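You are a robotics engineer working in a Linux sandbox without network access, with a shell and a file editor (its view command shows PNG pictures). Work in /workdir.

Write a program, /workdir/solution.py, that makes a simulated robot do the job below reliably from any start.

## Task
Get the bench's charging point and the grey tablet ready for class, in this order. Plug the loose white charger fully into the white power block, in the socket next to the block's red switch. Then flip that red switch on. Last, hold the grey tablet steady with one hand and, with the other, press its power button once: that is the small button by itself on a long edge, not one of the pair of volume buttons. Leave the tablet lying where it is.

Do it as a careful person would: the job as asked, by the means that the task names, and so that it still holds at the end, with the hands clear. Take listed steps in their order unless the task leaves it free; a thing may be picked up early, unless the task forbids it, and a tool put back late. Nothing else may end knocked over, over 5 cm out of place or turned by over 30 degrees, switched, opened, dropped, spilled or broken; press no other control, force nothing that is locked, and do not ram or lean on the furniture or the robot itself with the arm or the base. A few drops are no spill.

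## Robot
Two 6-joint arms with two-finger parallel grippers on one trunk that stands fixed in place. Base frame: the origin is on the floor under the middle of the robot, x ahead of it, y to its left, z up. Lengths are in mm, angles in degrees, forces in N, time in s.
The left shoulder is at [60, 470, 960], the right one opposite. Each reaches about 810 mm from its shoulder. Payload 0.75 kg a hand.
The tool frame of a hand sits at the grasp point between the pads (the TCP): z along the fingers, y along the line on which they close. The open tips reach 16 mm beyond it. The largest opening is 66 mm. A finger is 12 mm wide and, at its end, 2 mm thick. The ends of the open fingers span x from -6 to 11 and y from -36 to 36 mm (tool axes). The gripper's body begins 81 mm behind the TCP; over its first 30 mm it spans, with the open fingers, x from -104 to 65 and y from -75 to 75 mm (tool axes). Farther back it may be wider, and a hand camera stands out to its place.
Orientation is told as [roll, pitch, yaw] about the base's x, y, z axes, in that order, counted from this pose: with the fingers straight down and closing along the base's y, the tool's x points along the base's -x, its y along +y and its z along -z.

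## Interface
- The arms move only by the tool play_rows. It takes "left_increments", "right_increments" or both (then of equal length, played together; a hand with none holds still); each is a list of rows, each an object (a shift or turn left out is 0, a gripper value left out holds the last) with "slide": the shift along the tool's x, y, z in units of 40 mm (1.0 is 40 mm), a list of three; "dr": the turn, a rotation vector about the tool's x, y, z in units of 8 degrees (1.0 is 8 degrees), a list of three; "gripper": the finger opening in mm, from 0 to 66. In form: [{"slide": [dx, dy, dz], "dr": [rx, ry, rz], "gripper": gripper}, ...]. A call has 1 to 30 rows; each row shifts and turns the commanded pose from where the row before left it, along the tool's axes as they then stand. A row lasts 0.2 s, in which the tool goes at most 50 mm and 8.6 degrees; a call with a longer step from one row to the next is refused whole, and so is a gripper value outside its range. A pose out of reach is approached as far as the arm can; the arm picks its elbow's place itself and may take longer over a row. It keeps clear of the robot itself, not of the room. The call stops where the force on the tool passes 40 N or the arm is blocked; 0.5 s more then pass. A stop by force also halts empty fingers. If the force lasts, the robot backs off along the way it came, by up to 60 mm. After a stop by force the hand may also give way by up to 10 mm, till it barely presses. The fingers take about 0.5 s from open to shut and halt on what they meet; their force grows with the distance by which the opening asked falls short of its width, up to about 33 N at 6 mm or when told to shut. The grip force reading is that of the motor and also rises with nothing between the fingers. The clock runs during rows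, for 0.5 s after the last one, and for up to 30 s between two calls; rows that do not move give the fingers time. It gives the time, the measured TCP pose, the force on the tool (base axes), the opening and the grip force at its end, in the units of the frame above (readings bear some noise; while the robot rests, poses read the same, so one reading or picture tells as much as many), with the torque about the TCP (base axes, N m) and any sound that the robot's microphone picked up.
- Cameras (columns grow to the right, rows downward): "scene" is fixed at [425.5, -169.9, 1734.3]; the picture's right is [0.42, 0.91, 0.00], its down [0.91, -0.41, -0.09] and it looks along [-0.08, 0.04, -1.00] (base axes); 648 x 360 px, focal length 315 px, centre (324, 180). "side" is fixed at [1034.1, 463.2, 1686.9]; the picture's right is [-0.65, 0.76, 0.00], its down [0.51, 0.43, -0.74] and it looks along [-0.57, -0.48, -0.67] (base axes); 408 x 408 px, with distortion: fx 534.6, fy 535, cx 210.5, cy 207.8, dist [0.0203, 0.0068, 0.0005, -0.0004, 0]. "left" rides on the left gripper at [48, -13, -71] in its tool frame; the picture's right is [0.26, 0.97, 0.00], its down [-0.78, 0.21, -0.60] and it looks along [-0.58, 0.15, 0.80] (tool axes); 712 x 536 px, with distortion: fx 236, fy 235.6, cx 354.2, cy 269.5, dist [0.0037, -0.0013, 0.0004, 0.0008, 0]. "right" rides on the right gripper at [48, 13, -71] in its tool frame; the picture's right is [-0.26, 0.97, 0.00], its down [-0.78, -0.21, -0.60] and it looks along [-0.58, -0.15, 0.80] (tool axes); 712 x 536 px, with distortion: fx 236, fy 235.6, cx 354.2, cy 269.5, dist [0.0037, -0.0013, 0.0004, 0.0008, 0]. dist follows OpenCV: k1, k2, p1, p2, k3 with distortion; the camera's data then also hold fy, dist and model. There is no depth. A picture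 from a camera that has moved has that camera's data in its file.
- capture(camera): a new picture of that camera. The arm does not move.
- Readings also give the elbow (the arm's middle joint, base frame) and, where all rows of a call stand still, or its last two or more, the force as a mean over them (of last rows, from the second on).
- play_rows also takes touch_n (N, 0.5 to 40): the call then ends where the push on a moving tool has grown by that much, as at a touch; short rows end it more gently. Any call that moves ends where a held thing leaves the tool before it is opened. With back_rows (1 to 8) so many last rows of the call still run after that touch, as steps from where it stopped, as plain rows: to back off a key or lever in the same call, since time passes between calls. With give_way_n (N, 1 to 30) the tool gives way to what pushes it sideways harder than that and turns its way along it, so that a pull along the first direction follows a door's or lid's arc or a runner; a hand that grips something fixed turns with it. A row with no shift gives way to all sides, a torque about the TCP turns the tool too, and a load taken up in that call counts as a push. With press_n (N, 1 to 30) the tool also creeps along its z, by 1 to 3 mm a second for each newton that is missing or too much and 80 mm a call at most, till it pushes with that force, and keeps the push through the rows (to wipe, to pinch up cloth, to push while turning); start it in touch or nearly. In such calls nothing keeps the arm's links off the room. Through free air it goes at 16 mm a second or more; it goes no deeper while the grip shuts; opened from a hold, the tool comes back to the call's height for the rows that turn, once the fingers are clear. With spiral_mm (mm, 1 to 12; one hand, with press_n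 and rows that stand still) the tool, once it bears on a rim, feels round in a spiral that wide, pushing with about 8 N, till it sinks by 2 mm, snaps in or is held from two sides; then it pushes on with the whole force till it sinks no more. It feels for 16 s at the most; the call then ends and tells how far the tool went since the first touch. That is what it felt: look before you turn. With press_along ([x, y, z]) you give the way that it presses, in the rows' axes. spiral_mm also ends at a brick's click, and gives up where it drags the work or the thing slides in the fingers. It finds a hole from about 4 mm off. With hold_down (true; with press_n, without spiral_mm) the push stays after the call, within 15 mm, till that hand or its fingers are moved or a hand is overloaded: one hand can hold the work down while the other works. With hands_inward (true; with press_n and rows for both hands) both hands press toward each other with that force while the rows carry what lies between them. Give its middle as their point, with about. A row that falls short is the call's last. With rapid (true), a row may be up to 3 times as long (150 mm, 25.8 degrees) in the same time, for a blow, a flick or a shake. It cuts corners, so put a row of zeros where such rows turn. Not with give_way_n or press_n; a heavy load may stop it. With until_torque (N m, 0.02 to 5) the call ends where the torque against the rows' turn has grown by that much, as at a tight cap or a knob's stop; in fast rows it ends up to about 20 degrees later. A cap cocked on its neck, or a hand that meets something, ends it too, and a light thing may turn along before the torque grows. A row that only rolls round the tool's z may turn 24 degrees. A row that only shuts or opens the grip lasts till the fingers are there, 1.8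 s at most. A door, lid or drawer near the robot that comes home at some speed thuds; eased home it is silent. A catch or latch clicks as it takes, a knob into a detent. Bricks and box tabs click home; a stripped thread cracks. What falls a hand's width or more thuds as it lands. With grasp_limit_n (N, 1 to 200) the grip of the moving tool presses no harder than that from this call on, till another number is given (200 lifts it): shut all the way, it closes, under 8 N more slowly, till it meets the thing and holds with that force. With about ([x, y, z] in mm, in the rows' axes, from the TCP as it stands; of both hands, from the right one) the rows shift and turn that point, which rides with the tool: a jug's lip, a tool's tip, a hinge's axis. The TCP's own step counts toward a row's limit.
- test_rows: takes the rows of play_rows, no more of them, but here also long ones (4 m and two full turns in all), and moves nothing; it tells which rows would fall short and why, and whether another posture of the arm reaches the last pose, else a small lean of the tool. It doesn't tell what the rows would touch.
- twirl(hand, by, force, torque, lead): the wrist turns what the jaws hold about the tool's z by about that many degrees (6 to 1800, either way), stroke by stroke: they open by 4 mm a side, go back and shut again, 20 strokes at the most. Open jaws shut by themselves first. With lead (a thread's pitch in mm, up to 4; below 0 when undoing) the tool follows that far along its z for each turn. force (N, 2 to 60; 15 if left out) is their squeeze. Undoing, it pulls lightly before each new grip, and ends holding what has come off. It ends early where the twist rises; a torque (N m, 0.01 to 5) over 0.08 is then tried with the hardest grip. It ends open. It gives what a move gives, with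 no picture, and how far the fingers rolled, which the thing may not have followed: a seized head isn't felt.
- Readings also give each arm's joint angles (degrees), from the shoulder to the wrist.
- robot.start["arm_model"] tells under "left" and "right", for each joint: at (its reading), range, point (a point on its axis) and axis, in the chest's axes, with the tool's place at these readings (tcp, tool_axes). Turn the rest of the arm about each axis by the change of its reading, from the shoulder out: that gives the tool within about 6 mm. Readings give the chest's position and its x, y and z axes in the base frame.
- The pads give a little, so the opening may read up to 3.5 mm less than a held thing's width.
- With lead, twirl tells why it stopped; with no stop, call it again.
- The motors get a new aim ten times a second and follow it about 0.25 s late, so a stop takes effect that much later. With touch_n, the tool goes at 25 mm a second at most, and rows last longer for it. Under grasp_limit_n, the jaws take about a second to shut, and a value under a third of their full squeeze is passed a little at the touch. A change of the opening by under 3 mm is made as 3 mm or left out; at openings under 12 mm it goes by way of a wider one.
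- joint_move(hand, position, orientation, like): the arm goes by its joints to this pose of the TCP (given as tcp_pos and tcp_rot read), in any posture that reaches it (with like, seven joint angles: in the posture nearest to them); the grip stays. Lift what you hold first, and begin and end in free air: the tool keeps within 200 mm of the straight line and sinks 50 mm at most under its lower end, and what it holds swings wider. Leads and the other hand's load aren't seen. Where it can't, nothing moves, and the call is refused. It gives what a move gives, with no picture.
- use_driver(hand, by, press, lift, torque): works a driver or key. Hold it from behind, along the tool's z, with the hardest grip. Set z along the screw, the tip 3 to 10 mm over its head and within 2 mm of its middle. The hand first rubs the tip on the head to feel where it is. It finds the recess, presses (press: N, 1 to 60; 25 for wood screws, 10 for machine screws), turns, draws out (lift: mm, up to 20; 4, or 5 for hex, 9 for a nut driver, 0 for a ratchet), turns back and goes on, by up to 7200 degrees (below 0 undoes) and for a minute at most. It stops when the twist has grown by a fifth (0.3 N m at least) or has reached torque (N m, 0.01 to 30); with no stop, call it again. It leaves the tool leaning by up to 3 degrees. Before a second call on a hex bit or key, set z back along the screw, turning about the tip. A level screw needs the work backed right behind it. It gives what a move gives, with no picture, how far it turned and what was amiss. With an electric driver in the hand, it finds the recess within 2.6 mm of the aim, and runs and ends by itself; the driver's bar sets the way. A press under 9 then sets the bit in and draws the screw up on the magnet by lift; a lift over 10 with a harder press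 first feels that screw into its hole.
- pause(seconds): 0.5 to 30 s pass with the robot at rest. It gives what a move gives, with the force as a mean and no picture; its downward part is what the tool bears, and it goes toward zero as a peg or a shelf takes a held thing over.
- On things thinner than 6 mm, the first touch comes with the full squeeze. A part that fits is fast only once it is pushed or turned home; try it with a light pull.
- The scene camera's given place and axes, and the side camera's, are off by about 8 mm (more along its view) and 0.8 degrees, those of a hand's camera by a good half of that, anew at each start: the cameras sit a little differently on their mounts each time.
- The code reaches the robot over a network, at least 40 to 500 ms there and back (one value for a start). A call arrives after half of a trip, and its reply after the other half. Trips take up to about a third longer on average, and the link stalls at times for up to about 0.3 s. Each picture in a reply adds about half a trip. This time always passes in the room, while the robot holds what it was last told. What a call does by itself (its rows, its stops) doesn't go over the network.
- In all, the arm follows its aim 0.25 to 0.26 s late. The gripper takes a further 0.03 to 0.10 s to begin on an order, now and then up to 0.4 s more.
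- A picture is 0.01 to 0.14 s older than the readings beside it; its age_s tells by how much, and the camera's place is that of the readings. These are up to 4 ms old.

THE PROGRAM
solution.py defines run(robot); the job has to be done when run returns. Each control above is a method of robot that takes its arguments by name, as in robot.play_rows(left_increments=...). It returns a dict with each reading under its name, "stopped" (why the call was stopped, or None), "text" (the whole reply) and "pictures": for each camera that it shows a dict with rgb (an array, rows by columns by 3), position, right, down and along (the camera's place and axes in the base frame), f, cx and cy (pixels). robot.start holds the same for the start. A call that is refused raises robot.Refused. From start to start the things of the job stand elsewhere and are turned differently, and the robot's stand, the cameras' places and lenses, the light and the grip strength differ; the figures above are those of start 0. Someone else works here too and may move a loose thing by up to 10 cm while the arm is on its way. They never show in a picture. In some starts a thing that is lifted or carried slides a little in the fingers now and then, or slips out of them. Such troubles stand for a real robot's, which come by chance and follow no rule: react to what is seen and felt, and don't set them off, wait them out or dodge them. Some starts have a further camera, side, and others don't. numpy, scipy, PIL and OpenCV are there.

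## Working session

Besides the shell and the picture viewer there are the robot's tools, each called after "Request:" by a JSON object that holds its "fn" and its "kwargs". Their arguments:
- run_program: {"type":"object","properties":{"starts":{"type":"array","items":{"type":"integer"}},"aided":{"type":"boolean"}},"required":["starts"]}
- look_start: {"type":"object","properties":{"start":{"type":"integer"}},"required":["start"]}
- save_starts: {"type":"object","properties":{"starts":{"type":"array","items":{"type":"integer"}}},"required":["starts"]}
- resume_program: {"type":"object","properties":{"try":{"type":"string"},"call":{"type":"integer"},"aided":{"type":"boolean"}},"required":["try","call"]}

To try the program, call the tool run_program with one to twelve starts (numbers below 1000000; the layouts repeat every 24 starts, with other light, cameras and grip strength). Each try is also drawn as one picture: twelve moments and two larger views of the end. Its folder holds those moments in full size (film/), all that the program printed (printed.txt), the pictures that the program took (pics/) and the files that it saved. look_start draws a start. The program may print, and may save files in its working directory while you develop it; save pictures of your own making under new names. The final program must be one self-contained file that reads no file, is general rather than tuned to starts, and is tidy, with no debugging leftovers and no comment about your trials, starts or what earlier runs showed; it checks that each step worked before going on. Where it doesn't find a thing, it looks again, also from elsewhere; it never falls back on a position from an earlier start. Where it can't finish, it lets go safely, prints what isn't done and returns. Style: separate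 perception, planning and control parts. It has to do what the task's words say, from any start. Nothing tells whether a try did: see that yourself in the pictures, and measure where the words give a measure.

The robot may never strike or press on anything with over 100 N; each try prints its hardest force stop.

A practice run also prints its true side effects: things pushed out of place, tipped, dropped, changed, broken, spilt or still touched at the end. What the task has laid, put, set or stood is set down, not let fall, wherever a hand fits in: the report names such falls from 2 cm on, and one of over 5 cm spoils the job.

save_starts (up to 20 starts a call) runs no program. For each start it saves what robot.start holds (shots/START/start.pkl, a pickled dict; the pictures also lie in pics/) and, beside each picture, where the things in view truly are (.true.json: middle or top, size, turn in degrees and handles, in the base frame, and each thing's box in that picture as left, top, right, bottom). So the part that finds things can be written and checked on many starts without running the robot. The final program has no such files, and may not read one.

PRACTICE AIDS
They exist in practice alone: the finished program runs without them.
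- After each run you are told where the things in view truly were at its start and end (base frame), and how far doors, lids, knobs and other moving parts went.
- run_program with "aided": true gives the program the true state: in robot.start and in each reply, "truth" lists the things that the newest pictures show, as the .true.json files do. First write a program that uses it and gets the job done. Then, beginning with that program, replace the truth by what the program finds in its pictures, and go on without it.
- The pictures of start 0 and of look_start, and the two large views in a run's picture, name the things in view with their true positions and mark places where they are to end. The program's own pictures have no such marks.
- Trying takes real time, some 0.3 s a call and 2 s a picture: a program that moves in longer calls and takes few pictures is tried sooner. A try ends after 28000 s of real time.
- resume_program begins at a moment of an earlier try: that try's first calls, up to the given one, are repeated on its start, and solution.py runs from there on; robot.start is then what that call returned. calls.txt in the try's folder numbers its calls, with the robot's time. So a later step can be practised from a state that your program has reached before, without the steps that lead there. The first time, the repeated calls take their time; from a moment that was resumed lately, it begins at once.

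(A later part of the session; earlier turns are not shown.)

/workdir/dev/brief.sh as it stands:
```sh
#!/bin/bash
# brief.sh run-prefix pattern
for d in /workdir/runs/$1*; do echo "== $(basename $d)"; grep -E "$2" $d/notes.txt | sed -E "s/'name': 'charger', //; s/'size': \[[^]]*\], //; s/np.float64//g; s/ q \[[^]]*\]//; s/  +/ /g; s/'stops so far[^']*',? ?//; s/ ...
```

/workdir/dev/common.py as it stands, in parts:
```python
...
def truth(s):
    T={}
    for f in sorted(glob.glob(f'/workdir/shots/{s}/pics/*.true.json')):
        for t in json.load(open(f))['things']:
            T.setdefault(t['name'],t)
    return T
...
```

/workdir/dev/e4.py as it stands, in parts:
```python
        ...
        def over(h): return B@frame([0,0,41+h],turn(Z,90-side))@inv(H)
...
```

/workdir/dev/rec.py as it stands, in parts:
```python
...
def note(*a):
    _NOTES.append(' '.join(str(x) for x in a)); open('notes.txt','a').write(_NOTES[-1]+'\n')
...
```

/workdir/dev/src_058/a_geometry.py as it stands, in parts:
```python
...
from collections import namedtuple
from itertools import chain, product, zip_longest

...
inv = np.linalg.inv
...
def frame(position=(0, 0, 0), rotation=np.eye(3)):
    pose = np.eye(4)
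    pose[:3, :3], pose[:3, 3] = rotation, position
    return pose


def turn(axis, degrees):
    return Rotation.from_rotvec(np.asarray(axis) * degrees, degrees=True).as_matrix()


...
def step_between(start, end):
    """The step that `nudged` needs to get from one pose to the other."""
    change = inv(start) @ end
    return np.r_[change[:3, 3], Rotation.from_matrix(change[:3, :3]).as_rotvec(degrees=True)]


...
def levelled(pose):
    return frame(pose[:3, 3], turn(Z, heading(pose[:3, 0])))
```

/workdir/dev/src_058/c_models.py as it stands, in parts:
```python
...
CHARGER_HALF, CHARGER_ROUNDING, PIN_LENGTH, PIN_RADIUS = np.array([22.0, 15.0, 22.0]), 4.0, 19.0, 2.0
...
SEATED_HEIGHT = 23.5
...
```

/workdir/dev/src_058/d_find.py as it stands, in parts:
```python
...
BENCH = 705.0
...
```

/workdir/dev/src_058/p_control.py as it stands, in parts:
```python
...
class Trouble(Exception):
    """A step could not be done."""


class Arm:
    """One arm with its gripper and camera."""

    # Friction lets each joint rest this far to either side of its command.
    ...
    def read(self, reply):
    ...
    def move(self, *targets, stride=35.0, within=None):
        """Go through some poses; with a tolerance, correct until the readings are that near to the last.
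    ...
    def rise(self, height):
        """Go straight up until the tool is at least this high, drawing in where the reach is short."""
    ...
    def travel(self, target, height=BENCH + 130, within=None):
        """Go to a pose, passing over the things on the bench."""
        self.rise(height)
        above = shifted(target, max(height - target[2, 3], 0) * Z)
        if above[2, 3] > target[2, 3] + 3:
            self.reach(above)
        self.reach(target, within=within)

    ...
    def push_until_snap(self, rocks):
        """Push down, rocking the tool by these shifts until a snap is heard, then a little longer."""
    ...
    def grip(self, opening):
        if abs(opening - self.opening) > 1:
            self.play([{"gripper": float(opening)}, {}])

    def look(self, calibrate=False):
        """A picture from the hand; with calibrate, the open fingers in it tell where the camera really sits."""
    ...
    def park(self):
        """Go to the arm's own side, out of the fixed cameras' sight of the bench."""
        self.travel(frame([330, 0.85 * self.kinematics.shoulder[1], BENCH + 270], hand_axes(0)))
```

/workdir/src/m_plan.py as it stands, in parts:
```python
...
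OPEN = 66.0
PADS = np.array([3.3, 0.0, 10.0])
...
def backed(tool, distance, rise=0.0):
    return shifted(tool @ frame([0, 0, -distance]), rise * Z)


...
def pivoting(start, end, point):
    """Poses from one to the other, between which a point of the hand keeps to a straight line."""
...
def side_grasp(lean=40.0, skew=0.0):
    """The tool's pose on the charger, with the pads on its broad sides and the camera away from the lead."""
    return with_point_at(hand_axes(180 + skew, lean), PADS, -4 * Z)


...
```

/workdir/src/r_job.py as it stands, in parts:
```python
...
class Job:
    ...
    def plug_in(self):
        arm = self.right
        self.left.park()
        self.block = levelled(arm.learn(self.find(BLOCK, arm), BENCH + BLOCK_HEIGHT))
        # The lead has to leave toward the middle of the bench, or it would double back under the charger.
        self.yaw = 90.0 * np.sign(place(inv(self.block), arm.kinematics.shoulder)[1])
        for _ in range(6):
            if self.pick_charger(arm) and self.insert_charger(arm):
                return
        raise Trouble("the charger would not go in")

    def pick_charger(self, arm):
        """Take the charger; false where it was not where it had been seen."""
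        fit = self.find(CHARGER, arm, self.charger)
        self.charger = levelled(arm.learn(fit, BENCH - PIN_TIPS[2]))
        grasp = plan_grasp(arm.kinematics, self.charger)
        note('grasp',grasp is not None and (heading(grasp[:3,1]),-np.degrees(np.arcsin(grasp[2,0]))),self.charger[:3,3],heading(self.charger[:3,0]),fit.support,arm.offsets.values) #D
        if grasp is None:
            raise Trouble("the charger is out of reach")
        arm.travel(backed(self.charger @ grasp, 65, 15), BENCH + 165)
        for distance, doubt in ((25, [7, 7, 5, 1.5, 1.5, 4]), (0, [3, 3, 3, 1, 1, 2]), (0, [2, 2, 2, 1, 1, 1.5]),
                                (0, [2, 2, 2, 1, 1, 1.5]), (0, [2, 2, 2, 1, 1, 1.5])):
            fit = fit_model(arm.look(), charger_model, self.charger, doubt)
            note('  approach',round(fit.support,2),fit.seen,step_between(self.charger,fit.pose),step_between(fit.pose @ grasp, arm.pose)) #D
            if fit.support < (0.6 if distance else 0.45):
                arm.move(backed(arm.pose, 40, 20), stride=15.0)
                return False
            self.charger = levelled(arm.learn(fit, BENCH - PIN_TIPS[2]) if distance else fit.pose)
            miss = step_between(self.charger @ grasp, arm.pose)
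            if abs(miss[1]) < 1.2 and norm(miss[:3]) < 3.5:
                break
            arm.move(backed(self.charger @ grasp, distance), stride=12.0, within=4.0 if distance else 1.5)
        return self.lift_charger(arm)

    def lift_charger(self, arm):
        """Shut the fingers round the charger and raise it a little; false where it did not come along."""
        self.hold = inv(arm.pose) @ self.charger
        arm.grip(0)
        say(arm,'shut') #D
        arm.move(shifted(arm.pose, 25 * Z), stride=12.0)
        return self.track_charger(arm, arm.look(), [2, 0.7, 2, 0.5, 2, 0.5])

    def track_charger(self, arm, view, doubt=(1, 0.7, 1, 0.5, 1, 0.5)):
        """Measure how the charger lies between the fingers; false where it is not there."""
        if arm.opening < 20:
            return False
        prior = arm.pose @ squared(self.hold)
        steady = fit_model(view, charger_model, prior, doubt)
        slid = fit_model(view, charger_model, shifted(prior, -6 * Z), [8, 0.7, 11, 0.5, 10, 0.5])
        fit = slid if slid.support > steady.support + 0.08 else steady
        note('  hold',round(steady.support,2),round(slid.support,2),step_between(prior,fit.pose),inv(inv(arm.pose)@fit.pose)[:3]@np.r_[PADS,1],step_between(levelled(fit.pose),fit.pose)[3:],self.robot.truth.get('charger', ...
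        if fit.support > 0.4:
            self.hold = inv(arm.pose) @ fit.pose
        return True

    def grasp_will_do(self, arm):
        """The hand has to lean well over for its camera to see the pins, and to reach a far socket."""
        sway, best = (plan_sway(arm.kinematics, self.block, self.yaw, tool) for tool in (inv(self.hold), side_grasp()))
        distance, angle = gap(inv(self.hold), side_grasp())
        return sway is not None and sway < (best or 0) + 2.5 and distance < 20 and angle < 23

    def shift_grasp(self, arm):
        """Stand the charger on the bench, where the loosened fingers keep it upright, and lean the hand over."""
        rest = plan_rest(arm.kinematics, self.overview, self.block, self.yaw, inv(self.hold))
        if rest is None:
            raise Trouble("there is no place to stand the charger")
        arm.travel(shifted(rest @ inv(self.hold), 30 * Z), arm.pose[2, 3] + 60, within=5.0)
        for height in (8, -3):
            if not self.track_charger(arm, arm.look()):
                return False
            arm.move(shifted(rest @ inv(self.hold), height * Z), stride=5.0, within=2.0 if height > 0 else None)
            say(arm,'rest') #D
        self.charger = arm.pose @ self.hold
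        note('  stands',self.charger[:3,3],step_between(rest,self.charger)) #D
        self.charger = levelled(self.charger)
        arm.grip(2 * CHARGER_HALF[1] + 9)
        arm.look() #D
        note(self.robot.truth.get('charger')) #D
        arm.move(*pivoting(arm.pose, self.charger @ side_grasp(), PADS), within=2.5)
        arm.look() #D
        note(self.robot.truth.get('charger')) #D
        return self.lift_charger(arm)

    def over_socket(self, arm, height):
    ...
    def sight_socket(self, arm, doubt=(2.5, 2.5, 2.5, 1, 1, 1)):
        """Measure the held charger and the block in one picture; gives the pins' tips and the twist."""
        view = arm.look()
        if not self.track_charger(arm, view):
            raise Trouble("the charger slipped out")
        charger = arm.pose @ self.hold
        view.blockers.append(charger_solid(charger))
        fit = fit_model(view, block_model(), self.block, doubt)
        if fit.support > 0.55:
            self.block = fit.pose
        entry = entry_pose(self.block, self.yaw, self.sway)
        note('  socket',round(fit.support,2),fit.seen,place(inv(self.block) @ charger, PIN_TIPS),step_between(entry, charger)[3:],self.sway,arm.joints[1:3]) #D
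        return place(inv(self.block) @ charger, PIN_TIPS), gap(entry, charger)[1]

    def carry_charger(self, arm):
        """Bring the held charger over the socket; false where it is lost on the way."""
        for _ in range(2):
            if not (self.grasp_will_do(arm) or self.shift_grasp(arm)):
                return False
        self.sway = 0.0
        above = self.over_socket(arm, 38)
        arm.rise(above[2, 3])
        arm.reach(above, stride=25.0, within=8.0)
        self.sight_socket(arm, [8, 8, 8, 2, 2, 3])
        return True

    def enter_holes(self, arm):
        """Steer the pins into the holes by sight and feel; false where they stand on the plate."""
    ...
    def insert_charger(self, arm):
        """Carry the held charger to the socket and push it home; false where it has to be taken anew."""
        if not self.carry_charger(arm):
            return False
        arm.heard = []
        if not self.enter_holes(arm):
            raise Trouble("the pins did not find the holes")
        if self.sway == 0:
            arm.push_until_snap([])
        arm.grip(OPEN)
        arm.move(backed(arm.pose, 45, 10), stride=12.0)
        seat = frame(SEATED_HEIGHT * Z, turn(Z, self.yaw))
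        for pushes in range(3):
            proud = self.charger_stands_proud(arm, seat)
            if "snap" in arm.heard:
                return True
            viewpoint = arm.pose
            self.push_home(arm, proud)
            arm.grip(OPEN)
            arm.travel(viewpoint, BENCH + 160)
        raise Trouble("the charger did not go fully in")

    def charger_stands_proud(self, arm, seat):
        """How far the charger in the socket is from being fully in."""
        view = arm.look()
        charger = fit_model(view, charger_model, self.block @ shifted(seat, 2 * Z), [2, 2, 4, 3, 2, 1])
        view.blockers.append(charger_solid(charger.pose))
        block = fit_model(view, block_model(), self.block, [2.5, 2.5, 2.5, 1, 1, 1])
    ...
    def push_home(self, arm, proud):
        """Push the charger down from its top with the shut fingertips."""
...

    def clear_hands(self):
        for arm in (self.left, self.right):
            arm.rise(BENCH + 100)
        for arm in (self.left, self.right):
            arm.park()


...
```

```bash
cd /workdir; python3 - <<'E'
p='src/r_job.py'; s=open(p).read()
def rep(a,b):
    global s
    assert s.count(a)==1,(a,s.count(a)); s=s.replace(a,b)
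rep('''        for _ in range(6):
            if self.pick_charger(arm) and self.insert_charger(arm):
                return
        raise Trouble("the charger would not go in")
''','''        for _ in range(6):
            try:
                if self.pick_charger(arm) and self.insert_charger(arm):
                    return
            except Slipped:
                print("The charger left the fingers; taking it anew.")
        raise Trouble("the charger would not go in")
''')
rep('''        return self.lift_charger(arm)

    def lift_charger(self, arm):
        """Shut the fingers round the charger and raise it a little; false where it did not come along."""
''','''        self.lift_charger(arm)
        return True

    def lift_charger(self, arm):
        """Shut the fingers round the charger and raise it a little."""
''')
rep("        return self.track_charger(arm, arm.look(), [2, 0.7, 2, 0.5, 2, 0.5])","        self.track_charger(arm, arm.look(), [2, 0.7, 2, 0.5, 2, 0.5])")
rep('''        """Measure how the charger lies between the fingers; false where it is not there."""
        if arm.opening < 20:
            return False
''','''        """Measure how the charger lies between the fingers."""
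        if arm.opening < 20:
            self.hold = None
            raise Slipped("the charger left the fingers")
''')
rep('''            self.hold = inv(arm.pose) @ fit.pose
        return True
''','''            self.hold = inv(arm.pose) @ fit.pose
''')
rep('''    def shift_grasp(self, arm):
        """Stand the charger on the bench, where the loosened fingers keep it upright, and lean the hand over."""
''','''    def stand_charger(self, arm):
        """Stand the held charger on the bench, where the loosened fingers keep it upright."""
''')
rep('''            if not self.track_charger(arm, arm.look()):
                return False
''','''            self.track_charger(arm, arm.look())
''')
rep('''        self.charger = arm.pose @ self.hold
        note('  stands',self.charger[:3,3],step_between(rest,self.charger)) #D
        self.charger = levelled(self.charger)
        arm.grip(2 * CHARGER_HALF[1] + 9)
        arm.look() #D
        note(self.robot.truth.get('charger')) #D
        arm.move(*pivoting(arm.pose, self.charger @ side_grasp(), PADS), within=2.5)
        arm.look() #D
        note(self.robot.truth.get('charger')) #D
        return self.lift_charger(arm)
''','''        note('  stands',(arm.pose @ self.hold)[:3,3],step_between(rest,arm.pose @ self.hold)) #D
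        self.charger, self.hold = levelled(arm.pose @ self.hold), None
        arm.grip(2 * CHARGER_HALF[1] + 9)

    def shift_grasp(self, arm):
        self.stand_charger(arm)
        arm.move(*pivoting(arm.pose, self.charger @ side_grasp(), PADS), within=2.5)
        self.lift_charger(arm)

    def let_go(self, arm):
        self.hold = None
        arm.grip(OPEN)
        arm.move(backed(arm.pose, 45, 10), stride=12.0)
''')
rep('''        if not self.track_charger(arm, view):
            raise Trouble("the charger slipped out")
''','''        self.track_charger(arm, view)
''')
rep('''        """Bring the held charger over the socket; false where it is lost on the way."""
        for _ in range(2):
            if not (self.grasp_will_do(arm) or self.shift_grasp(arm)):
                return False
''','''        """Bring the held charger over the socket."""
        for _ in range(2):
            if not self.grasp_will_do(arm):
                self.shift_grasp(arm)
''')
rep('''        self.sight_socket(arm, [8, 8, 8, 2, 2, 3])
        return True
''','''        self.sight_socket(arm, [8, 8, 8, 2, 2, 3])
''')
rep('''        if not self.carry_charger(arm):
            return False
        arm.heard = []
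        if not self.enter_holes(arm):
            raise Trouble("the pins did not find the holes")
        if self.sway == 0:
            arm.push_until_snap([])
        arm.grip(OPEN)
        arm.move(backed(arm.pose, 45, 10), stride=12.0)
        seat = frame(SEATED_HEIGHT * Z, turn(Z, self.yaw))
        for pushes in range(3):
            proud = self.charger_stands_proud(arm, seat)
            if "snap" in arm.heard:
                return True
            viewpoint = arm.pose
            self.push_home(arm, proud)
            arm.grip(OPEN)
            arm.travel(viewpoint, BENCH + 160)
        raise Trouble("the charger did not go fully in")

    def charger_stands_proud(self, arm, seat):
        """How far the charger in the socket is from being fully in."""
        view = arm.look()
''','''        self.carry_charger(arm)
        arm.heard = []
        if not self.enter_holes(arm):
            self.stand_charger(arm)
            self.let_go(arm)
            return False
        if self.sway == 0:
            arm.push_until_snap([])
        self.let_go(arm)
        viewpoint, proud = arm.pose, self.charger_stands_proud(arm)
        for _ in range(3):
            if "snap" in arm.heard:
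                break
            self.push_home(arm, proud)
            arm.grip(OPEN)
            arm.travel(viewpoint, BENCH + 160)
            proud = self.charger_stands_proud(arm)
        if proud > (4.0 if "snap" in arm.heard else 1.0):
            raise Trouble("the charger did not go fully in")
        return True

    def charger_stands_proud(self, arm):
        """How far the charger in the socket is from being fully in."""
        view, seat = arm.look(), frame(SEATED_HEIGHT * Z, turn(Z, self.yaw))
''')
i=s.index("    def clear_hands(self):")
s=s[:i]+'''    # ---- Ending ----

    def clear_hands(self):
        """Set down what is still held, and take both hands away from the things."""
        if self.hold is not None:
            with suppress(Slipped):
                self.stand_charger(self.right)
            self.let_go(self.right)
        for arm in (self.left, self.right):
            arm.rise(BENCH + 100)
        for arm in (self.left, self.right):
            arm.park()


def run(robot):
    job = Job(robot)
    steps = [("plug the charger in", job.plug_in), ("switch the power block on", job.switch_on),
             ("press the tablet's power button", job.press_power)]
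    try:
        while steps:
            steps[0][1]()
            steps.pop(0)
    except (Trouble, robot.Refused) as trouble:
        print(f"Stopped: {trouble}. Not done: {'; '.join(name for name, _ in steps)}.")
    try:
        job.clear_hands()
    except (Trouble, robot.Refused) as trouble:
        print(f"Stopped: {trouble}. Not done: take the hands clear.")
'''
open(p,'w').write(s)
p='src/p_control.py'; s=open(p).read()
rep('''    """A step could not be done."""
''','''    """A step could not be done."""


class Slipped(Trouble):
    """The held thing has left the fingers."""
''')
open(p,'w').write(s)
p='src/a_geometry.py'; s=open(p).read()
rep("from itertools","from contextlib import suppress\nfrom itertools")
open(p,'w').write(s)
E
dev/mk.sh e5.py; cp -r src dev/src_063
```

```text
(no output)
```

Request:
{"fn": "run_program", "kwargs": {"starts": [118,119,120,121,122,123,124,125,126,127,128,129], "aided": false}}

```text
start 118: the program ran to its end; ended at 217 s after 136 calls; force stops 1, the hardest at 40 N; side effects: none; picture: runs/063_start118/film.png
truly, at the start (base frame, mm): charger middle [324.0, -30.0, 736.0], turned -19.0 degrees; desk socket middle [627.0, -235.0, 746.0], turned -90.0 degrees; power block switch middle [547.0, -230.0, 748.0], turned to -12.0 degrees (shut -12.0, open 12.0); tablet middle [340.0, 120.0, 710.0], turned 90.0 degrees; grey tablet volume down button middle [306.0, 52.0, 712.0], slid to -0.0 (shut 0.0, open 0.0); grey tablet volume up button middle [284.0, 52.0, 712.0], slid to -0.0 (shut 0.0, open 0.0); charging plug middle [465.0, 101.0, 708.0], turned 0.0 degrees; charging lead middle [454.0, -25.0, 710.0]; spray bottle trigger middle [780.0, 63.0, 930.0], turned to -0.0 degrees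 (shut 0.0, open 20.0)
truly, at the end (base frame, mm): charger middle [627.0, -234.0, 771.0], turned -90.0 degrees; desk socket middle [627.0, -235.0, 746.0], turned -90.0 degrees; power block switch middle [547.0, -230.0, 748.0], turned to 12.0 degrees (shut -12.0, open 12.0); tablet middle [342.0, 119.0, 710.0], turned 89.0 degrees; tablet middle [510.0, 615.0, 710.0], turned 176.0 degrees; charging plug middle [465.0, 101.0, 708.0], turned 1.0 degrees
truly, parts that move: power block switch turns from -12 (shut) to 12 (open) degrees: -12 at the start, -12 to 12 on the way, 12 at the end; grey tablet volume down button slides from 0 (shut) to 0 (open) mm: -0 at the start, -0 to -0 on the way, -0 at the end; grey tablet volume up button slides from 0 (shut) to 0 (open) mm: -0 at the start, -0 to -0 on the way, -0 at the end; spray bottle trigger turns from 0 (shut) to 20 (open) degrees: -0 at the start, -0 to -0 on the way, -0 at the end; grey tablet power button slides from 0 (shut) to 0 (open) mm: -0 at the start, -0 to -0 on the way, -0 at the end

start 119: the program ran to its end; ended at 287 s after 189 calls; force stops 1, the hardest at 40 N; side effects: none; picture: runs/063_start119/film.png
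truly, at the start (base frame, mm): charger middle [305.0, -56.0, 736.0], turned 108.0 degrees; desk socket middle [627.0, -185.0, 746.0], turned -90.0 degrees; power block switch middle [547.0, -180.0, 748.0], turned to -12.0 degrees (shut -12.0, open 12.0); tablet middle [340.0, 170.0, 710.0], turned 90.0 degrees; grey tablet power button middle [418.0, 102.0, 712.0], slid to -0.0 (shut 0.0, open 0.0); charging plug middle [465.0, 151.0, 708.0], turned 0.0 degrees; charging lead middle [491.0, -56.0, 710.0]
truly, at the end (base frame, mm): charger middle [627.0, -186.0, 770.0], turned -90.0 degrees; desk socket middle [627.0, -185.0, 746.0], turned -90.0 degrees; power block switch middle [547.0, -180.0, 748.0], turned to 12.0 degrees (shut -12.0, open 12.0); tablet middle [342.0, 170.0, 710.0], turned 89.0 degrees; charging plug middle [465.0, 151.0, 708.0], turned 0.0 degrees; tablet middle [510.0, 665.0, 710.0], turned 176.0 degrees
truly, parts that move: power block switch turns from -12 (shut) to 12 (open) degrees: -12 at the start, -12 to 12 on the way, 12 at the end; grey tablet power button slides from 0 (shut) to 0 (open) mm: -0 at the start, -0 to -0 on the way, -0 at the end; spray bottle trigger turns from 0 (shut) to 20 (open) degrees: -0 at the start, -0 to -0 on the way, -0 at the end; grey tablet volume down button slides from 0 (shut) to 0 (open) mm: -0 at the start, -0 to -0 on the way, -0 at the end; grey tablet volume up button slides from 0 (shut) to 0 (open) mm: -0 at the start, -0 to -0 on the way, -0 at the end
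The charger left the fingers; taking it anew.

start 120: the program ran to its end; ended at 261 s after 153 calls; force stops 0; side effects: none; picture: runs/063_start120/film.png
truly, at the start (base frame, mm): charger middle [291.0, -62.0, 736.0], turned -65.0 degrees; desk socket middle [627.0, -285.0, 746.0], turned -90.0 degrees; power block switch middle [547.0, -280.0, 748.0], turned to -12.0 degrees (shut -12.0, open 12.0); tablet middle [340.0, 70.0, 710.0], turned 90.0 degrees; charging lead middle [452.0, -59.0, 711.0]; charging plug middle [465.0, 51.0, 708.0], turned 0.0 degrees; spray bottle trigger middle [780.0, 13.0, 930.0], turned to -0.0 degrees (shut 0.0, open 20.0)
truly, at the end (base frame, mm): charger middle [627.0, -286.0, 771.0], turned -90.0 degrees; desk socket middle [627.0, -285.0, 746.0], turned -90.0 degrees; power block switch middle [547.0, -280.0, 748.0], turned to 11.9 degrees (shut -12.0, open 12.0); tablet middle [341.0, 71.0, 710.0], turned 91.0 degrees; grey tablet power button middle [421.0, 5.0, 712.0], slid to -0.0 (shut 0.0, open 0.0)
truly, parts that move: power block switch turns from -12 (shut) to 12 (open) degrees: -12 at the start, -12 to 11.9 on the way, 11.9 at the end; spray bottle trigger turns from 0 (shut) to 20 (open) degrees: -0 at the start, -0 to -0 on the way, -0 at the end; grey tablet volume up button slides from 0 (shut) to 0 (open) mm: -0 at the start, -0 to -0 on the way, -0 at the end; grey tablet power button slides from 0 (shut) to 0 (open) mm: -0 at the start, -0 to -0 on the way, -0 at the end; grey tablet volume down button slides from 0 (shut) to 0 (open) mm: -0 at the start, -0 to -0 on the way, -0 at the end

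start 121: the program ran to its end; ended at 229 s after 146 calls; force stops 1, the hardest at 40 N; side effects: none; picture: runs/063_start121/film.png
truly, at the start (base frame, mm): charger middle [296.0, -56.0, 736.0], turned -150.0 degrees; desk socket middle [627.0, -285.0, 746.0], turned -90.0 degrees; power block switch middle [547.0, -280.0, 748.0], turned to -12.0 degrees (shut -12.0, open 12.0); tablet middle [340.0, 70.0, 710.0], turned 90.0 degrees; grey tablet power button middle [418.0, 2.0, 712.0], slid to -0.0 (shut 0.0, open 0.0); charging plug middle [465.0, 51.0, 708.0], turned 0.0 degrees; charging lead middle [501.0, -76.0, 711.0]
truly, at the end (base frame, mm): charger middle [627.0, -286.0, 771.0], turned -90.0 degrees; desk socket middle [627.0, -285.0, 746.0], turned -90.0 degrees; power block switch middle [547.0, -280.0, 748.0], turned to 11.9 degrees (shut -12.0, open 12.0); tablet middle [341.0, 71.0, 710.0], turned 92.0 degrees; grey tablet power button middle [421.0, 6.0, 712.0], slid to -0.0 (shut 0.0, open 0.0); tablet middle [510.0, 565.0, 710.0], turned 176.0 degrees
truly, parts that move: power block switch turns from -12 (shut) to 12 (open) degrees: -12 at the start, -12 to 11.9 on the way, 11.9 at the end; grey tablet power button slides from 0 (shut) to 0 (open) mm: -0 at the start, -0 to -0 on the way, -0 at the end; spray bottle trigger turns from 0 (shut) to 20 (open) degrees: -0 at the start, -0 to -0 on the way, -0 at the end; grey tablet volume down button slides from 0 (shut) to 0 (open) mm: -0 at the start, -0 to -0 on the way, -0 at the end; grey tablet volume up button slides from 0 (shut) to 0 (open) mm: -0 at the start, -0 to -0 on the way, -0 at the end

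start 122: the program ran to its end; ended at 298 s after 179 calls; force stops 1, the hardest at 40 N; side effects: none; picture: runs/063_start122/film.png
truly, at the start (base frame, mm): charger middle [282.0, -137.0, 736.0], turned 130.0 degrees; desk socket middle [627.0, -285.0, 746.0], turned -90.0 degrees; power block switch middle [547.0, -280.0, 748.0], turned to -12.0 degrees (shut -12.0, open 12.0); tablet middle [340.0, 70.0, 710.0], turned 90.0 degrees; grey tablet power button middle [418.0, 2.0, 712.0], slid to -0.0 (shut 0.0, open 0.0); grey tablet volume down button middle [306.0, 2.0, 712.0], slid to -0.0 (shut 0.0, open 0.0); grey tablet volume up button middle [284.0, 2.0, 712.0], slid to -0.0 (shut 0.0, open 0.0); charging plug middle [465.0, 51.0, 708.0], turned 0.0 degrees; charging lead middle [489.0, -143.0, 710.0]; spray bottle trigger middle [780.0, 13.0, 930.0], turned to -0.0 degrees (shut 0.0, open 20.0)
truly, at the end (base frame, mm): charger middle [627.0, -285.0, 771.0], turned -90.0 degrees; desk socket middle [627.0, -285.0, 746.0], turned -90.0 degrees; power block switch middle [547.0, -280.0, 748.0], turned to 11.9 degrees (shut -12.0, open 12.0); tablet middle [341.0, 70.0, 710.0], turned 91.0 degrees; grey tablet power button middle [420.0, 3.0, 712.0], slid to -0.0 (shut 0.0, open 0.0); tablet middle [510.0, 565.0, 710.0], turned 176.0 degrees
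truly, parts that move: power block switch turns from -12 (shut) to 12 (open) degrees: -12 at the start, -12 to 11.9 on the way, 11.9 at the end; grey tablet power button slides from 0 (shut) to 0 (open) mm: -0 at the start, -0 to -0 on the way, -0 at the end; grey tablet volume down button slides from 0 (shut) to 0 (open) mm: -0 at the start, -0 to -0 on the way, -0 at the end; grey tablet volume up button slides from 0 (shut) to 0 (open) mm: -0 at the start, -0 to -0 on the way, -0 at the end; spray bottle trigger turns from 0 (shut) to 20 (open) degrees: -0 at the start, -0 to -0 on the way, -0 at the end

start 123: the program ran to its end; ended at 208 s after 150 calls; force stops 0; side effects: none; picture: runs/063_start123/film.png
truly, at the start (base frame, mm): charger middle [350.0, -7.0, 736.0], turned 3.0 degrees; desk socket middle [577.0, -235.0, 746.0], turned -90.0 degrees; power block switch middle [497.0, -230.0, 748.0], turned to -12.0 degrees (shut -12.0, open 12.0); tablet middle [290.0, 120.0, 710.0], turned 90.0 degrees; grey tablet power button middle [368.0, 52.0, 712.0], slid to -0.0 (shut 0.0, open 0.0); charging plug middle [415.0, 101.0, 708.0], turned 0.0 degrees; charging lead middle [444.0, 14.0, 710.0]; spray bottle trigger middle [730.0, 63.0, 930.0], turned to -0.0 degrees (shut 0.0, open 20.0); spray bottle middle [730.0, 100.0, 840.0], turned 90.0 degrees
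truly, at the end (base frame, mm): charger middle [577.0, -235.0, 771.0], turned -90.0 degrees; desk socket middle [577.0, -235.0, 746.0], turned -90.0 degrees; power block switch middle [497.0, -230.0, 748.0], turned to 12.0 degrees (shut -12.0, open 12.0); tablet middle [291.0, 120.0, 710.0], turned 89.0 degrees; tablet middle [460.0, 615.0, 710.0], turned 176.0 degrees; charging plug middle [415.0, 101.0, 708.0], turned -1.0 degrees; highlighter middle [671.0, 315.0, 713.0], turned 95.0 degrees; pen middle [680.0, 375.0, 710.0], turned -4.0 degrees; notebook middle [675.0, 500.0, 711.0], turned -93.0 degrees
truly, parts that move: power block switch turns from -12 (shut) to 12 (open) degrees: -12 at the start, -12 to 12 on the way, 12 at the end; grey tablet power button slides from 0 (shut) to 0 (open) mm: -0 at the start, -0 to -0 on the way, -0 at the end; spray bottle trigger turns from 0 (shut) to 20 (open) degrees: -0 at the start, -0 to -0 on the way, -0 at the end; grey tablet volume down button slides from 0 (shut) to 0 (open) mm: -0 at the start, -0 to -0 on the way, -0 at the end; grey tablet volume up button slides from 0 (shut) to 0 (open) mm: -0 at the start, -0 to -0 on the way, -0 at the end

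start 124: the program ran to its end; ended at 194 s after 114 calls; force stops 0; side effects: none; picture: runs/063_start124/film.png
truly, at the start (base frame, mm): charger middle [325.0, -144.0, 736.0], turned 146.0 degrees; desk socket middle [577.0, -285.0, 746.0], turned -90.0 degrees; power block switch middle [497.0, -280.0, 748.0], turned to -12.0 degrees (shut -12.0, open 12.0); tablet middle [290.0, 70.0, 710.0], turned 90.0 degrees; charging plug middle [415.0, 51.0, 708.0], turned 0.0 degrees; charging lead middle [505.0, -117.0, 710.0]; spray bottle trigger middle [730.0, 13.0, 930.0], turned to -0.0 degrees (shut 0.0, open 20.0); spray bottle middle [730.0, 50.0, 840.0], turned 90.0 degrees
truly, at the end (base frame, mm): charger middle [577.0, -284.0, 771.0], turned -90.0 degrees; desk socket middle [577.0, -285.0, 746.0], turned -90.0 degrees; power block switch middle [497.0, -280.0, 748.0], turned to 11.9 degrees (shut -12.0, open 12.0); tablet middle [291.0, 70.0, 710.0], turned 88.0 degrees; grey tablet power button middle [366.0, -1.0, 712.0], slid to -0.0 (shut 0.0, open 0.0); charging plug middle [415.0, 51.0, 708.0], turned 0.0 degrees; charging lead middle [546.0, -110.0, 714.0]
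truly, parts that move: power block switch turns from -12 (shut) to 12 (open) degrees: -12 at the start, -12 to 11.9 on the way, 11.9 at the end; spray bottle trigger turns from 0 (shut) to 20 (open) degrees: -0 at the start, -0 to -0 on the way, -0 at the end; grey tablet power button slides from 0 (shut) to 0 (open) mm: -0 at the start, -0 to -0 on the way, -0 at the end; grey tablet volume down button slides from 0 (shut) to 0 (open) mm: -0 at the start, -0 to -0 on the way, -0 at the end; grey tablet volume up button slides from 0 (shut) to 0 (open) mm: -0 at the start, -0 to -0 on the way, -0 at the end

start 125: the program ran to its end; ended at 319 s after 235 calls; force stops 0; side effects: none; picture: runs/063_start125/film.png
truly, at the start (base frame, mm): charger middle [348.0, -20.0, 737.0], turned -103.0 degrees; desk socket middle [627.0, -235.0, 746.0], turned -90.0 degrees; power block switch middle [547.0, -230.0, 748.0], turned to -12.0 degrees (shut -12.0, open 12.0); tablet middle [340.0, 120.0, 710.0], turned 90.0 degrees; charging plug middle [465.0, 101.0, 708.0], turned 0.0 degrees; charging lead middle [513.0, -17.0, 711.0]; spray bottle trigger middle [780.0, 63.0, 930.0], turned to -0.0 degrees (shut 0.0, open 20.0)
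truly, at the end (base frame, mm): charger middle [627.0, -236.0, 771.0], turned -90.0 degrees; desk socket middle [627.0, -235.0, 746.0], turned -90.0 degrees; power block switch middle [547.0, -230.0, 748.0], turned to 12.0 degrees (shut -12.0, open 12.0); tablet middle [344.0, 122.0, 710.0], turned 90.0 degrees; tablet middle [510.0, 615.0, 710.0], turned 176.0 degrees; charging plug middle [465.0, 101.0, 708.0], turned 0.0 degrees
truly, parts that move: power block switch turns from -12 (shut) to 12 (open) degrees: -12 at the start, -12 to 12 on the way, 12 at the end; spray bottle trigger turns from 0 (shut) to 20 (open) degrees: -0 at the start, -0 to -0 on the way, -0 at the end; grey tablet volume down button slides from 0 (shut) to 0 (open) mm: -0 at the start, -0 to -0 on the way, -0 at the end; grey tablet volume up button slides from 0 (shut) to 0 (open) mm: -0 at the start, -0 to -0 on the way, -0 at the end; grey tablet power button slides from 0 (shut) to 0 (open) mm: -0 at the start, -0 to -0 on the way, -0 at the end

start 126: the program ran to its end; ended at 235 s after 152 calls; force stops 0; side effects: none; picture: runs/063_start126/film.png
truly, at the start (base frame, mm): charger middle [237.0, -100.0, 736.0], turned 145.0 degrees; desk socket middle [577.0, -235.0, 746.0], turned -90.0 degrees; power block switch middle [497.0, -230.0, 748.0], turned to -12.0 degrees (shut -12.0, open 12.0); tablet middle [290.0, 120.0, 710.0], turned 90.0 degrees; grey tablet power button middle [368.0, 52.0, 712.0], slid to -0.0 (shut 0.0, open 0.0); charging plug middle [415.0, 101.0, 708.0], turned 0.0 degrees; charging lead middle [448.0, -89.0, 710.0]; spray bottle trigger middle [730.0, 63.0, 930.0], turned to -0.0 degrees (shut 0.0, open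 20.0); spray bottle middle [730.0, 100.0, 840.0], turned 90.0 degrees
truly, at the end (base frame, mm): charger middle [577.0, -234.0, 771.0], turned -90.0 degrees; desk socket middle [577.0, -235.0, 746.0], turned -90.0 degrees; power block switch middle [497.0, -230.0, 748.0], turned to 11.9 degrees (shut -12.0, open 12.0); tablet middle [291.0, 120.0, 710.0], turned 89.0 degrees; tablet middle [460.0, 615.0, 710.0], turned 176.0 degrees; charging plug middle [415.0, 101.0, 708.0], turned 0.0 degrees; highlighter middle [671.0, 315.0, 713.0], turned 95.0 degrees; pen middle [680.0, 375.0, 710.0], turned -4.0 degrees
truly, parts that move: power block switch turns from -12 (shut) to 12 (open) degrees: -12 at the start, -12 to 11.9 on the way, 11.9 at the end; grey tablet power button slides from 0 (shut) to 0 (open) mm: -0 at the start, -0 to -0 on the way, -0 at the end; spray bottle trigger turns from 0 (shut) to 20 (open) degrees: -0 at the start, -0 to -0 on the way, -0 at the end; grey tablet volume down button slides from 0 (shut) to 0 (open) mm: -0 at the start, -0 to -0 on the way, -0 at the end; grey tablet volume up button slides from 0 (shut) to 0 (open) mm: -0 at the start, -0 to -0 on the way, -0 at the end

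start 127: the program ran to its end; ended at 181 s after 127 calls; force stops 0; side effects: none; picture: runs/063_start127/film.png
truly, at the start (base frame, mm): charger middle [321.0, -87.0, 736.0], turned -95.0 degrees; desk socket middle [627.0, -235.0, 746.0], turned -90.0 degrees; power block switch middle [547.0, -230.0, 748.0], turned to -12.0 degrees (shut -12.0, open 12.0); tablet middle [340.0, 120.0, 710.0], turned 90.0 degrees; grey tablet power button middle [418.0, 52.0, 712.0], slid to -0.0 (shut 0.0, open 0.0); charging plug middle [465.0, 101.0, 708.0], turned 0.0 degrees; charging lead middle [489.0, -55.0, 710.0]
truly, at the end (base frame, mm): charger middle [627.0, -235.0, 771.0], turned -90.0 degrees; desk socket middle [627.0, -235.0, 746.0], turned -90.0 degrees; power block switch middle [547.0, -230.0, 748.0], turned to 12.0 degrees (shut -12.0, open 12.0); tablet middle [342.0, 121.0, 710.0], turned 89.0 degrees; charging plug middle [465.0, 101.0, 708.0], turned 0.0 degrees
truly, parts that move: power block switch turns from -12 (shut) to 12 (open) degrees: -12 at the start, -12 to 12 on the way, 12 at the end; grey tablet power button slides from 0 (shut) to 0 (open) mm: -0 at the start, -0 to -0 on the way, -0 at the end; spray bottle trigger turns from 0 (shut) to 20 (open) degrees: -0 at the start, -0 to -0 on the way, -0 at the end; grey tablet volume up button slides from 0 (shut) to 0 (open) mm: -0 at the start, -0 to -0 on the way, -0 at the end; grey tablet volume down button slides from 0 (shut) to 0 (open) mm: -0 at the start, -0 to -0 on the way, -0 at the end

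start 128: the program ran to its end; ended at 253 s after 164 calls; force stops 1, the hardest at 40 N; side effects: none; picture: runs/063_start128/film.png
truly, at the start (base frame, mm): charger middle [289.0, -77.0, 736.0], turned -78.0 degrees; desk socket middle [627.0, -235.0, 746.0], turned -90.0 degrees; power block switch middle [547.0, -230.0, 748.0], turned to -12.0 degrees (shut -12.0, open 12.0); tablet middle [340.0, 120.0, 710.0], turned 90.0 degrees; grey tablet volume down button middle [306.0, 52.0, 712.0], slid to -0.0 (shut 0.0, open 0.0); charging plug middle [465.0, 101.0, 708.0], turned 0.0 degrees; charging lead middle [460.0, -52.0, 710.0]
truly, at the end (base frame, mm): charger middle [627.0, -235.0, 771.0], turned -90.0 degrees; desk socket middle [627.0, -235.0, 746.0], turned -90.0 degrees; power block switch middle [547.0, -230.0, 748.0], turned to 11.9 degrees (shut -12.0, open 12.0); tablet middle [342.0, 121.0, 710.0], turned 90.0 degrees; grey tablet power button middle [419.0, 52.0, 712.0], slid to -0.0 (shut 0.0, open 0.0); charging plug middle [465.0, 101.0, 708.0], turned 0.0 degrees
truly, parts that move: power block switch turns from -12 (shut) to 12 (open) degrees: -12 at the start, -12 to 11.9 on the way, 11.9 at the end; grey tablet volume down button slides from 0 (shut) to 0 (open) mm: -0 at the start, -0 to -0 on the way, -0 at the end; spray bottle trigger turns from 0 (shut) to 20 (open) degrees: -0 at the start, -0 to -0 on the way, -0 at the end; grey tablet power button slides from 0 (shut) to 0 (open) mm: -0 at the start, -0 to -0 on the way, -0 at the end; grey tablet volume up button slides from 0 (shut) to 0 (open) mm: -0 at the start, -0 to -0 on the way, -0 at the end

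start 129: the program ran to its end; ended at 58 s after 39 calls; force stops 0; side effects: none; picture: runs/063_start129/film.png
truly, at the start (base frame, mm): charger middle [239.0, -68.0, 737.0], turned -127.0 degrees; desk socket middle [577.0, -235.0, 746.0], turned -90.0 degrees; power block switch middle [497.0, -230.0, 748.0], turned to -12.0 degrees (shut -12.0, open 12.0); tablet middle [290.0, 120.0, 710.0], turned 90.0 degrees; grey tablet power button middle [368.0, 52.0, 712.0], slid to -0.0 (shut 0.0, open 0.0); charging plug middle [415.0, 101.0, 708.0], turned 0.0 degrees; charging lead middle [432.0, -61.0, 710.0]; spray bottle trigger middle [730.0, 63.0, 930.0], turned to -0.0 degrees (shut 0.0, open 20.0); spray bottle middle [730.0, 100.0, 840.0], turned 90.0 degrees
truly, at the end (base frame, mm): charger middle [241.0, -228.0, 727.0], turned -147.0 degrees; desk socket middle [577.0, -235.0, 746.0], turned -90.0 degrees; power block switch middle [497.0, -230.0, 748.0], turned to -12.0 degrees (shut -12.0, open 12.0); tablet middle [290.0, 120.0, 710.0], turned 90.0 degrees; tablet middle [460.0, 615.0, 710.0], turned 176.0 degrees; charging lead middle [413.0, -109.0, 722.0]; charging plug middle [415.0, 101.0, 708.0], turned 0.0 degrees; highlighter middle [671.0, 315.0, 713.0], turned 95.0 degrees; pen middle [680.0, 375.0, 710.0], turned -4.0 degrees; notebook middle [675.0, 500.0, 711.0], turned -93.0 degrees
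truly, parts that move: power block switch turns from -12 (shut) to 12 (open) degrees: -12 at the start, -12 to -12 on the way, -12 at the end; grey tablet power button slides from 0 (shut) to 0 (open) mm: -0 at the start, -0 to -0 on the way, -0 at the end; spray bottle trigger turns from 0 (shut) to 20 (open) degrees: -0 at the start, -0 to -0 on the way, -0 at the end; grey tablet volume down button slides from 0 (shut) to 0 (open) mm: -0 at the start, -0 to -0 on the way, -0 at the end; grey tablet volume up button slides from 0 (shut) to 0 (open) mm: -0 at the start, -0 to -0 on the way, -0 at the end
The charger left the fingers; taking it anew.
Stopped: the charger is out of reach. Not done: plug the charger in; switch the power block on; press the tablet's power button.
```

```bash
cd /workdir; dev/brief.sh 063 'TAP|TROUBLE' 100 | tr '\n' ' ' | sed 's/== /\n/g'; echo; cut -c1-200 runs/063_start129/notes.txt; echo; head -32 runs/063_start119/notes.txt | cut -c1-200
```

```text
063_start118 TAP [ 77.6 -70.5 -3.8] -5.2 True ['click'] 
063_start119 TAP [ 77.7 -70.5 -4.6] -6.5 True ['click'] 
063_start120 TAP [ 76.7 -70.5 -3.9] -7.4 False [] TAP [ 80.8 -70.5 -2.9] -2.4 True ['click'] 
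063_start121 TAP [ 81.7 -70.5 -5.2] -5.2 True ['click'] 
063_start122 TAP [ 79.8 -70.5 -3.8] -6.5 True ['click'] 
063_start123 TAP [ 80. -70.5 -4.2] -7.3 True ['click'] 
063_start124 TAP [ 82.2 -70.5 -4.8] -4.5 False [] TAP [ 76.2 -70.5 -3.7] -6.3 True [] 
063_start125 TAP [ 77. -70.5 -4.5] -7.5 False [] TAP [ 77.5 -70.5 -3.7] -5.7 False [] TAP [ 76.1 -70.5 -6.5] -7.9 False [] TAP [ 77.4 -70.5 -5. ] -5.4 False [] TAP [ 77.2 -70.5 -4.1] -5.1 True [] 
063_start126 TAP [ 78.2 -70.5 -4.8] -6.4 True ['click'] 
063_start127 TAP [ 77.6 -70.5 -4.4] -2.0 True ['click'] 
063_start128 TAP [ 79.6 -70.5 -5.2] -4.4 True ['click'] 
063_start129 
grasp (np.float64(-97.00000000000001), np.float64(-30.000000000000004)) [241.88 -69.89 744.47] -127.26726697889937 0.9484465412795544 [ 0.   -0.03 -0.04 -1.15  0.26 -0.18]
  approach 0.83 120 [-0.   -0.35  0.31 -0.22 -0.26 -0.55] [  2.15  -1.52 -70.87   0.75   0.61  -0.43]
  approach 0.83 120 [ 0.14  0.05 -0.26  0.03 -0.15  0.13] [  1.63  -1.96 -22.99   0.27   0.21   0.41]
  approach 0.82 120 [ 0.04 -0.21 -0.2   0.22 -0.05  0.11] [ 0.91  0.65 -0.1  -0.54  0.04 -0.03]
21 shut t 30.2 [245.92 -65.05 747.8 ] q [61.6 57.  64.   9.5 88.3 14. ] F [1.  1.9 4.5] w 29.3 32.1 
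  hold 0.77 0.73 [ 0.04 -0.64  0.33  0.09 -1.12  0.75] [ 0.64  0.62 -3.8 ] [ 0.1  -1.82  0.  ] None
grasp False [ 239.41 -239.92  734.95] -78.46285902260676 0.9416666666666667 [ 0.   -0.04 -0.39 -0.35  0.89  0.41]

grasp (np.float64(-90.00000000000001), np.float64(29.999999999999996)) [303.58 -55.12 743.79] 107.16228230653554 0.8799050574501356 [ 0.   -0.12 -0.22  2.03 -0.37  0.26]
  approach 0.91 129 [-1.05 -1.24  3.39 -0.57  0.4   0.26] [ -0.91  -2.55 -62.45   1.4   -1.04  -0.12]
  approach 0.83 130 [-0.54  0.52 -2.    0.06  0.13 -0.18] [ -0.2    0.13 -23.95   0.12  -0.11  -0.11]
  approach 0.72 131 [-0.34 -0.23 -0.37  0.02 -0.35  0.04] [-0.68  0.2  -1.01  0.03 -0.02  0.02]
27 shut t 41.4 [303.84 -54.63 751.1 ] q [ 67.2  58.9  59.2 -21.   86.3 145. ] F [ -4.7 -11.4   3.5] w 29.2 22.7 
  hold 0.44 0.77 [  0.3    0.04 -22.04   0.56   4.32  -0.03] [-1.83  0.15 19.17] [ 1.03  4.29 -0.04] None
grasp (np.float64(-90.00000000000001), np.float64(-5.000000000000001)) [285.16 -29.06 742.55] 117.05248988188495 0.8969428683320682 [ 0.   -0.15 -0.3   2.47 -0.56 -0.38]
  approach 0.97 120 [-3.06  2.08  0.73 -0.9  -0.57  1.08] [  7.2    6.79 -80.81  -0.03  -0.34   1.38]
  approach 0.9 120 [ 0.23 -1.04  0.94  0.14 -0.45 -0.08] [  0.34   0.67 -24.57  -0.27  -0.54  -0.19]
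  approach 0.89 120 [-0.11  0.39 -0.29  0.69 -0.87  0.06] [ 0.22  0.52  0.46 -0.66 -0.83 -0.18]
49 shut t 77.6 [288.18 -36.12 749.95] q [ 60.6  43.2  86.5   3.   48.5 119.6] F [ -6.1 -11.    0.7] w 29.2 22.6 
  hold 0.81 0.83 [ 0.36  0.18  0.02  0.05 -1.22 -0.09] [-0.27 -0.18 -4.52] [ 0.31 -1.    0.  ] None
  hold 0.64 0.84 [-0.17  0.05 -5.42 -0.06 -6.34 -0.43] [-0.   -0.05  0.91] [-0.11 -6.4  -0.01] None
56 rest t 91.0 [ 396.78 -164.39  765.64] q [ 41.3  36.5  96.2   0.6  46.2 -50.9] F [13.4 12.6 -8.3] w 29.2 22.5 
  hold 0.83 0.83 [ 0.07  0.04  0.06 -0.04  0.05 -0.4 ] [-0.07 -0.04  0.84] [-0.02  0.57  0.  ] None
58 rest t 93.3 [ 396.74 -165.18  756.6 ] q [ 41.2  37.4  96.6   0.5  44.6 -50.9] F [-6.5 -7.2 10.6] w 29.2 22.7 
  stands [ 396.83 -168.    745.6 ] [-0.88  0.11 -0.4   0.21  0.64 -0.02]
62 shut t 100.9 [ 396.74 -172.33  752.58] q [  26.9   36.7  114.    75.4   35.9 -131.2] F [ 8.4  5.  -4.8] w 30.8 22.7 
  hold 0.67 0.68 [-1.55 -1.74  2.41 -0.24  1.85 -0.22] [ 0.66  1.77 -5.64] [-0.02  1.88  0.  ] None
  hold 0.72 0.76 [-0.29 -1.65  0.08 -0.34  0.16 -0.21] [ 0.97  1.69 -5.72] [ 2.    0.23 -0.  ] None
  socket 0.8 135 [ 1.09 -5.06 36.37] [ 0.8  -0.12 -0.61] 2.0 [60.32 42.  ]
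  hold 0.67 0.69 [-0.3  -1.56 -0.01 -0.5   0.04 -0.19] [ 1.27  1.61 -5.7 ] [ 2.    0.75 -0.01] None
  socket 0.85 125 [-0.07  2.54 12.98] [-0.72  0.46  0.31] 3.0 [62.93 41.38]
  hold 0.65 0.73 [-0.47 -1.69 -2.04 -0.09  7.26 -0.28] [ 2.19  1.7  -3.43] [ 3.15  7.7  -0.21] None
  socket 0.87 111 [0.92 6.23 4.92] [ 0.54  7.37 -0.04] 3.0 [62.57 43.37]
  hold 0.68 0.62 [ 0.13 -1.67  0.38  0.07  0.06 -0.35] [ 2.06  1.67 -3.81] [ 2.85  0.32 -0.01] None
  socket 0.87 109 [1.06 0.34 5.62] [ 0.33 -0.04 -0.6 ] 3.0 [63.69 38.09]
  hold 0.69 0.67 [-0.21 -1.6  -0.24  0.12 -0.4  -0.27] [ 2.25  1.6  -3.59] [ 3.7   0.33 -0.01] None
  socket 0.88 108 [0.04 0.39 3.96] [0.13 0.09 0.12] 4.0 [62.4  40.97]
82 down t 124.3 [ 626.79 -179.52  807.51] q [ 18.5  62.4  41.8  29.5  65.6 -83.9] F [8.8 3.  4. ] w 30.4 22.8 
  hold 0.7 0.69 [-0.39 -1.47  1.09 -0.08 -0.24 -0.31] [ 2.62  1.49 -4.69] [ 4.28  0.21 -0.01] None
  socket 0.87 109 [2.34 0.91 0.95] [ 0.95 -0.01 -0.42] 4.0 [62.37 41.75]
```

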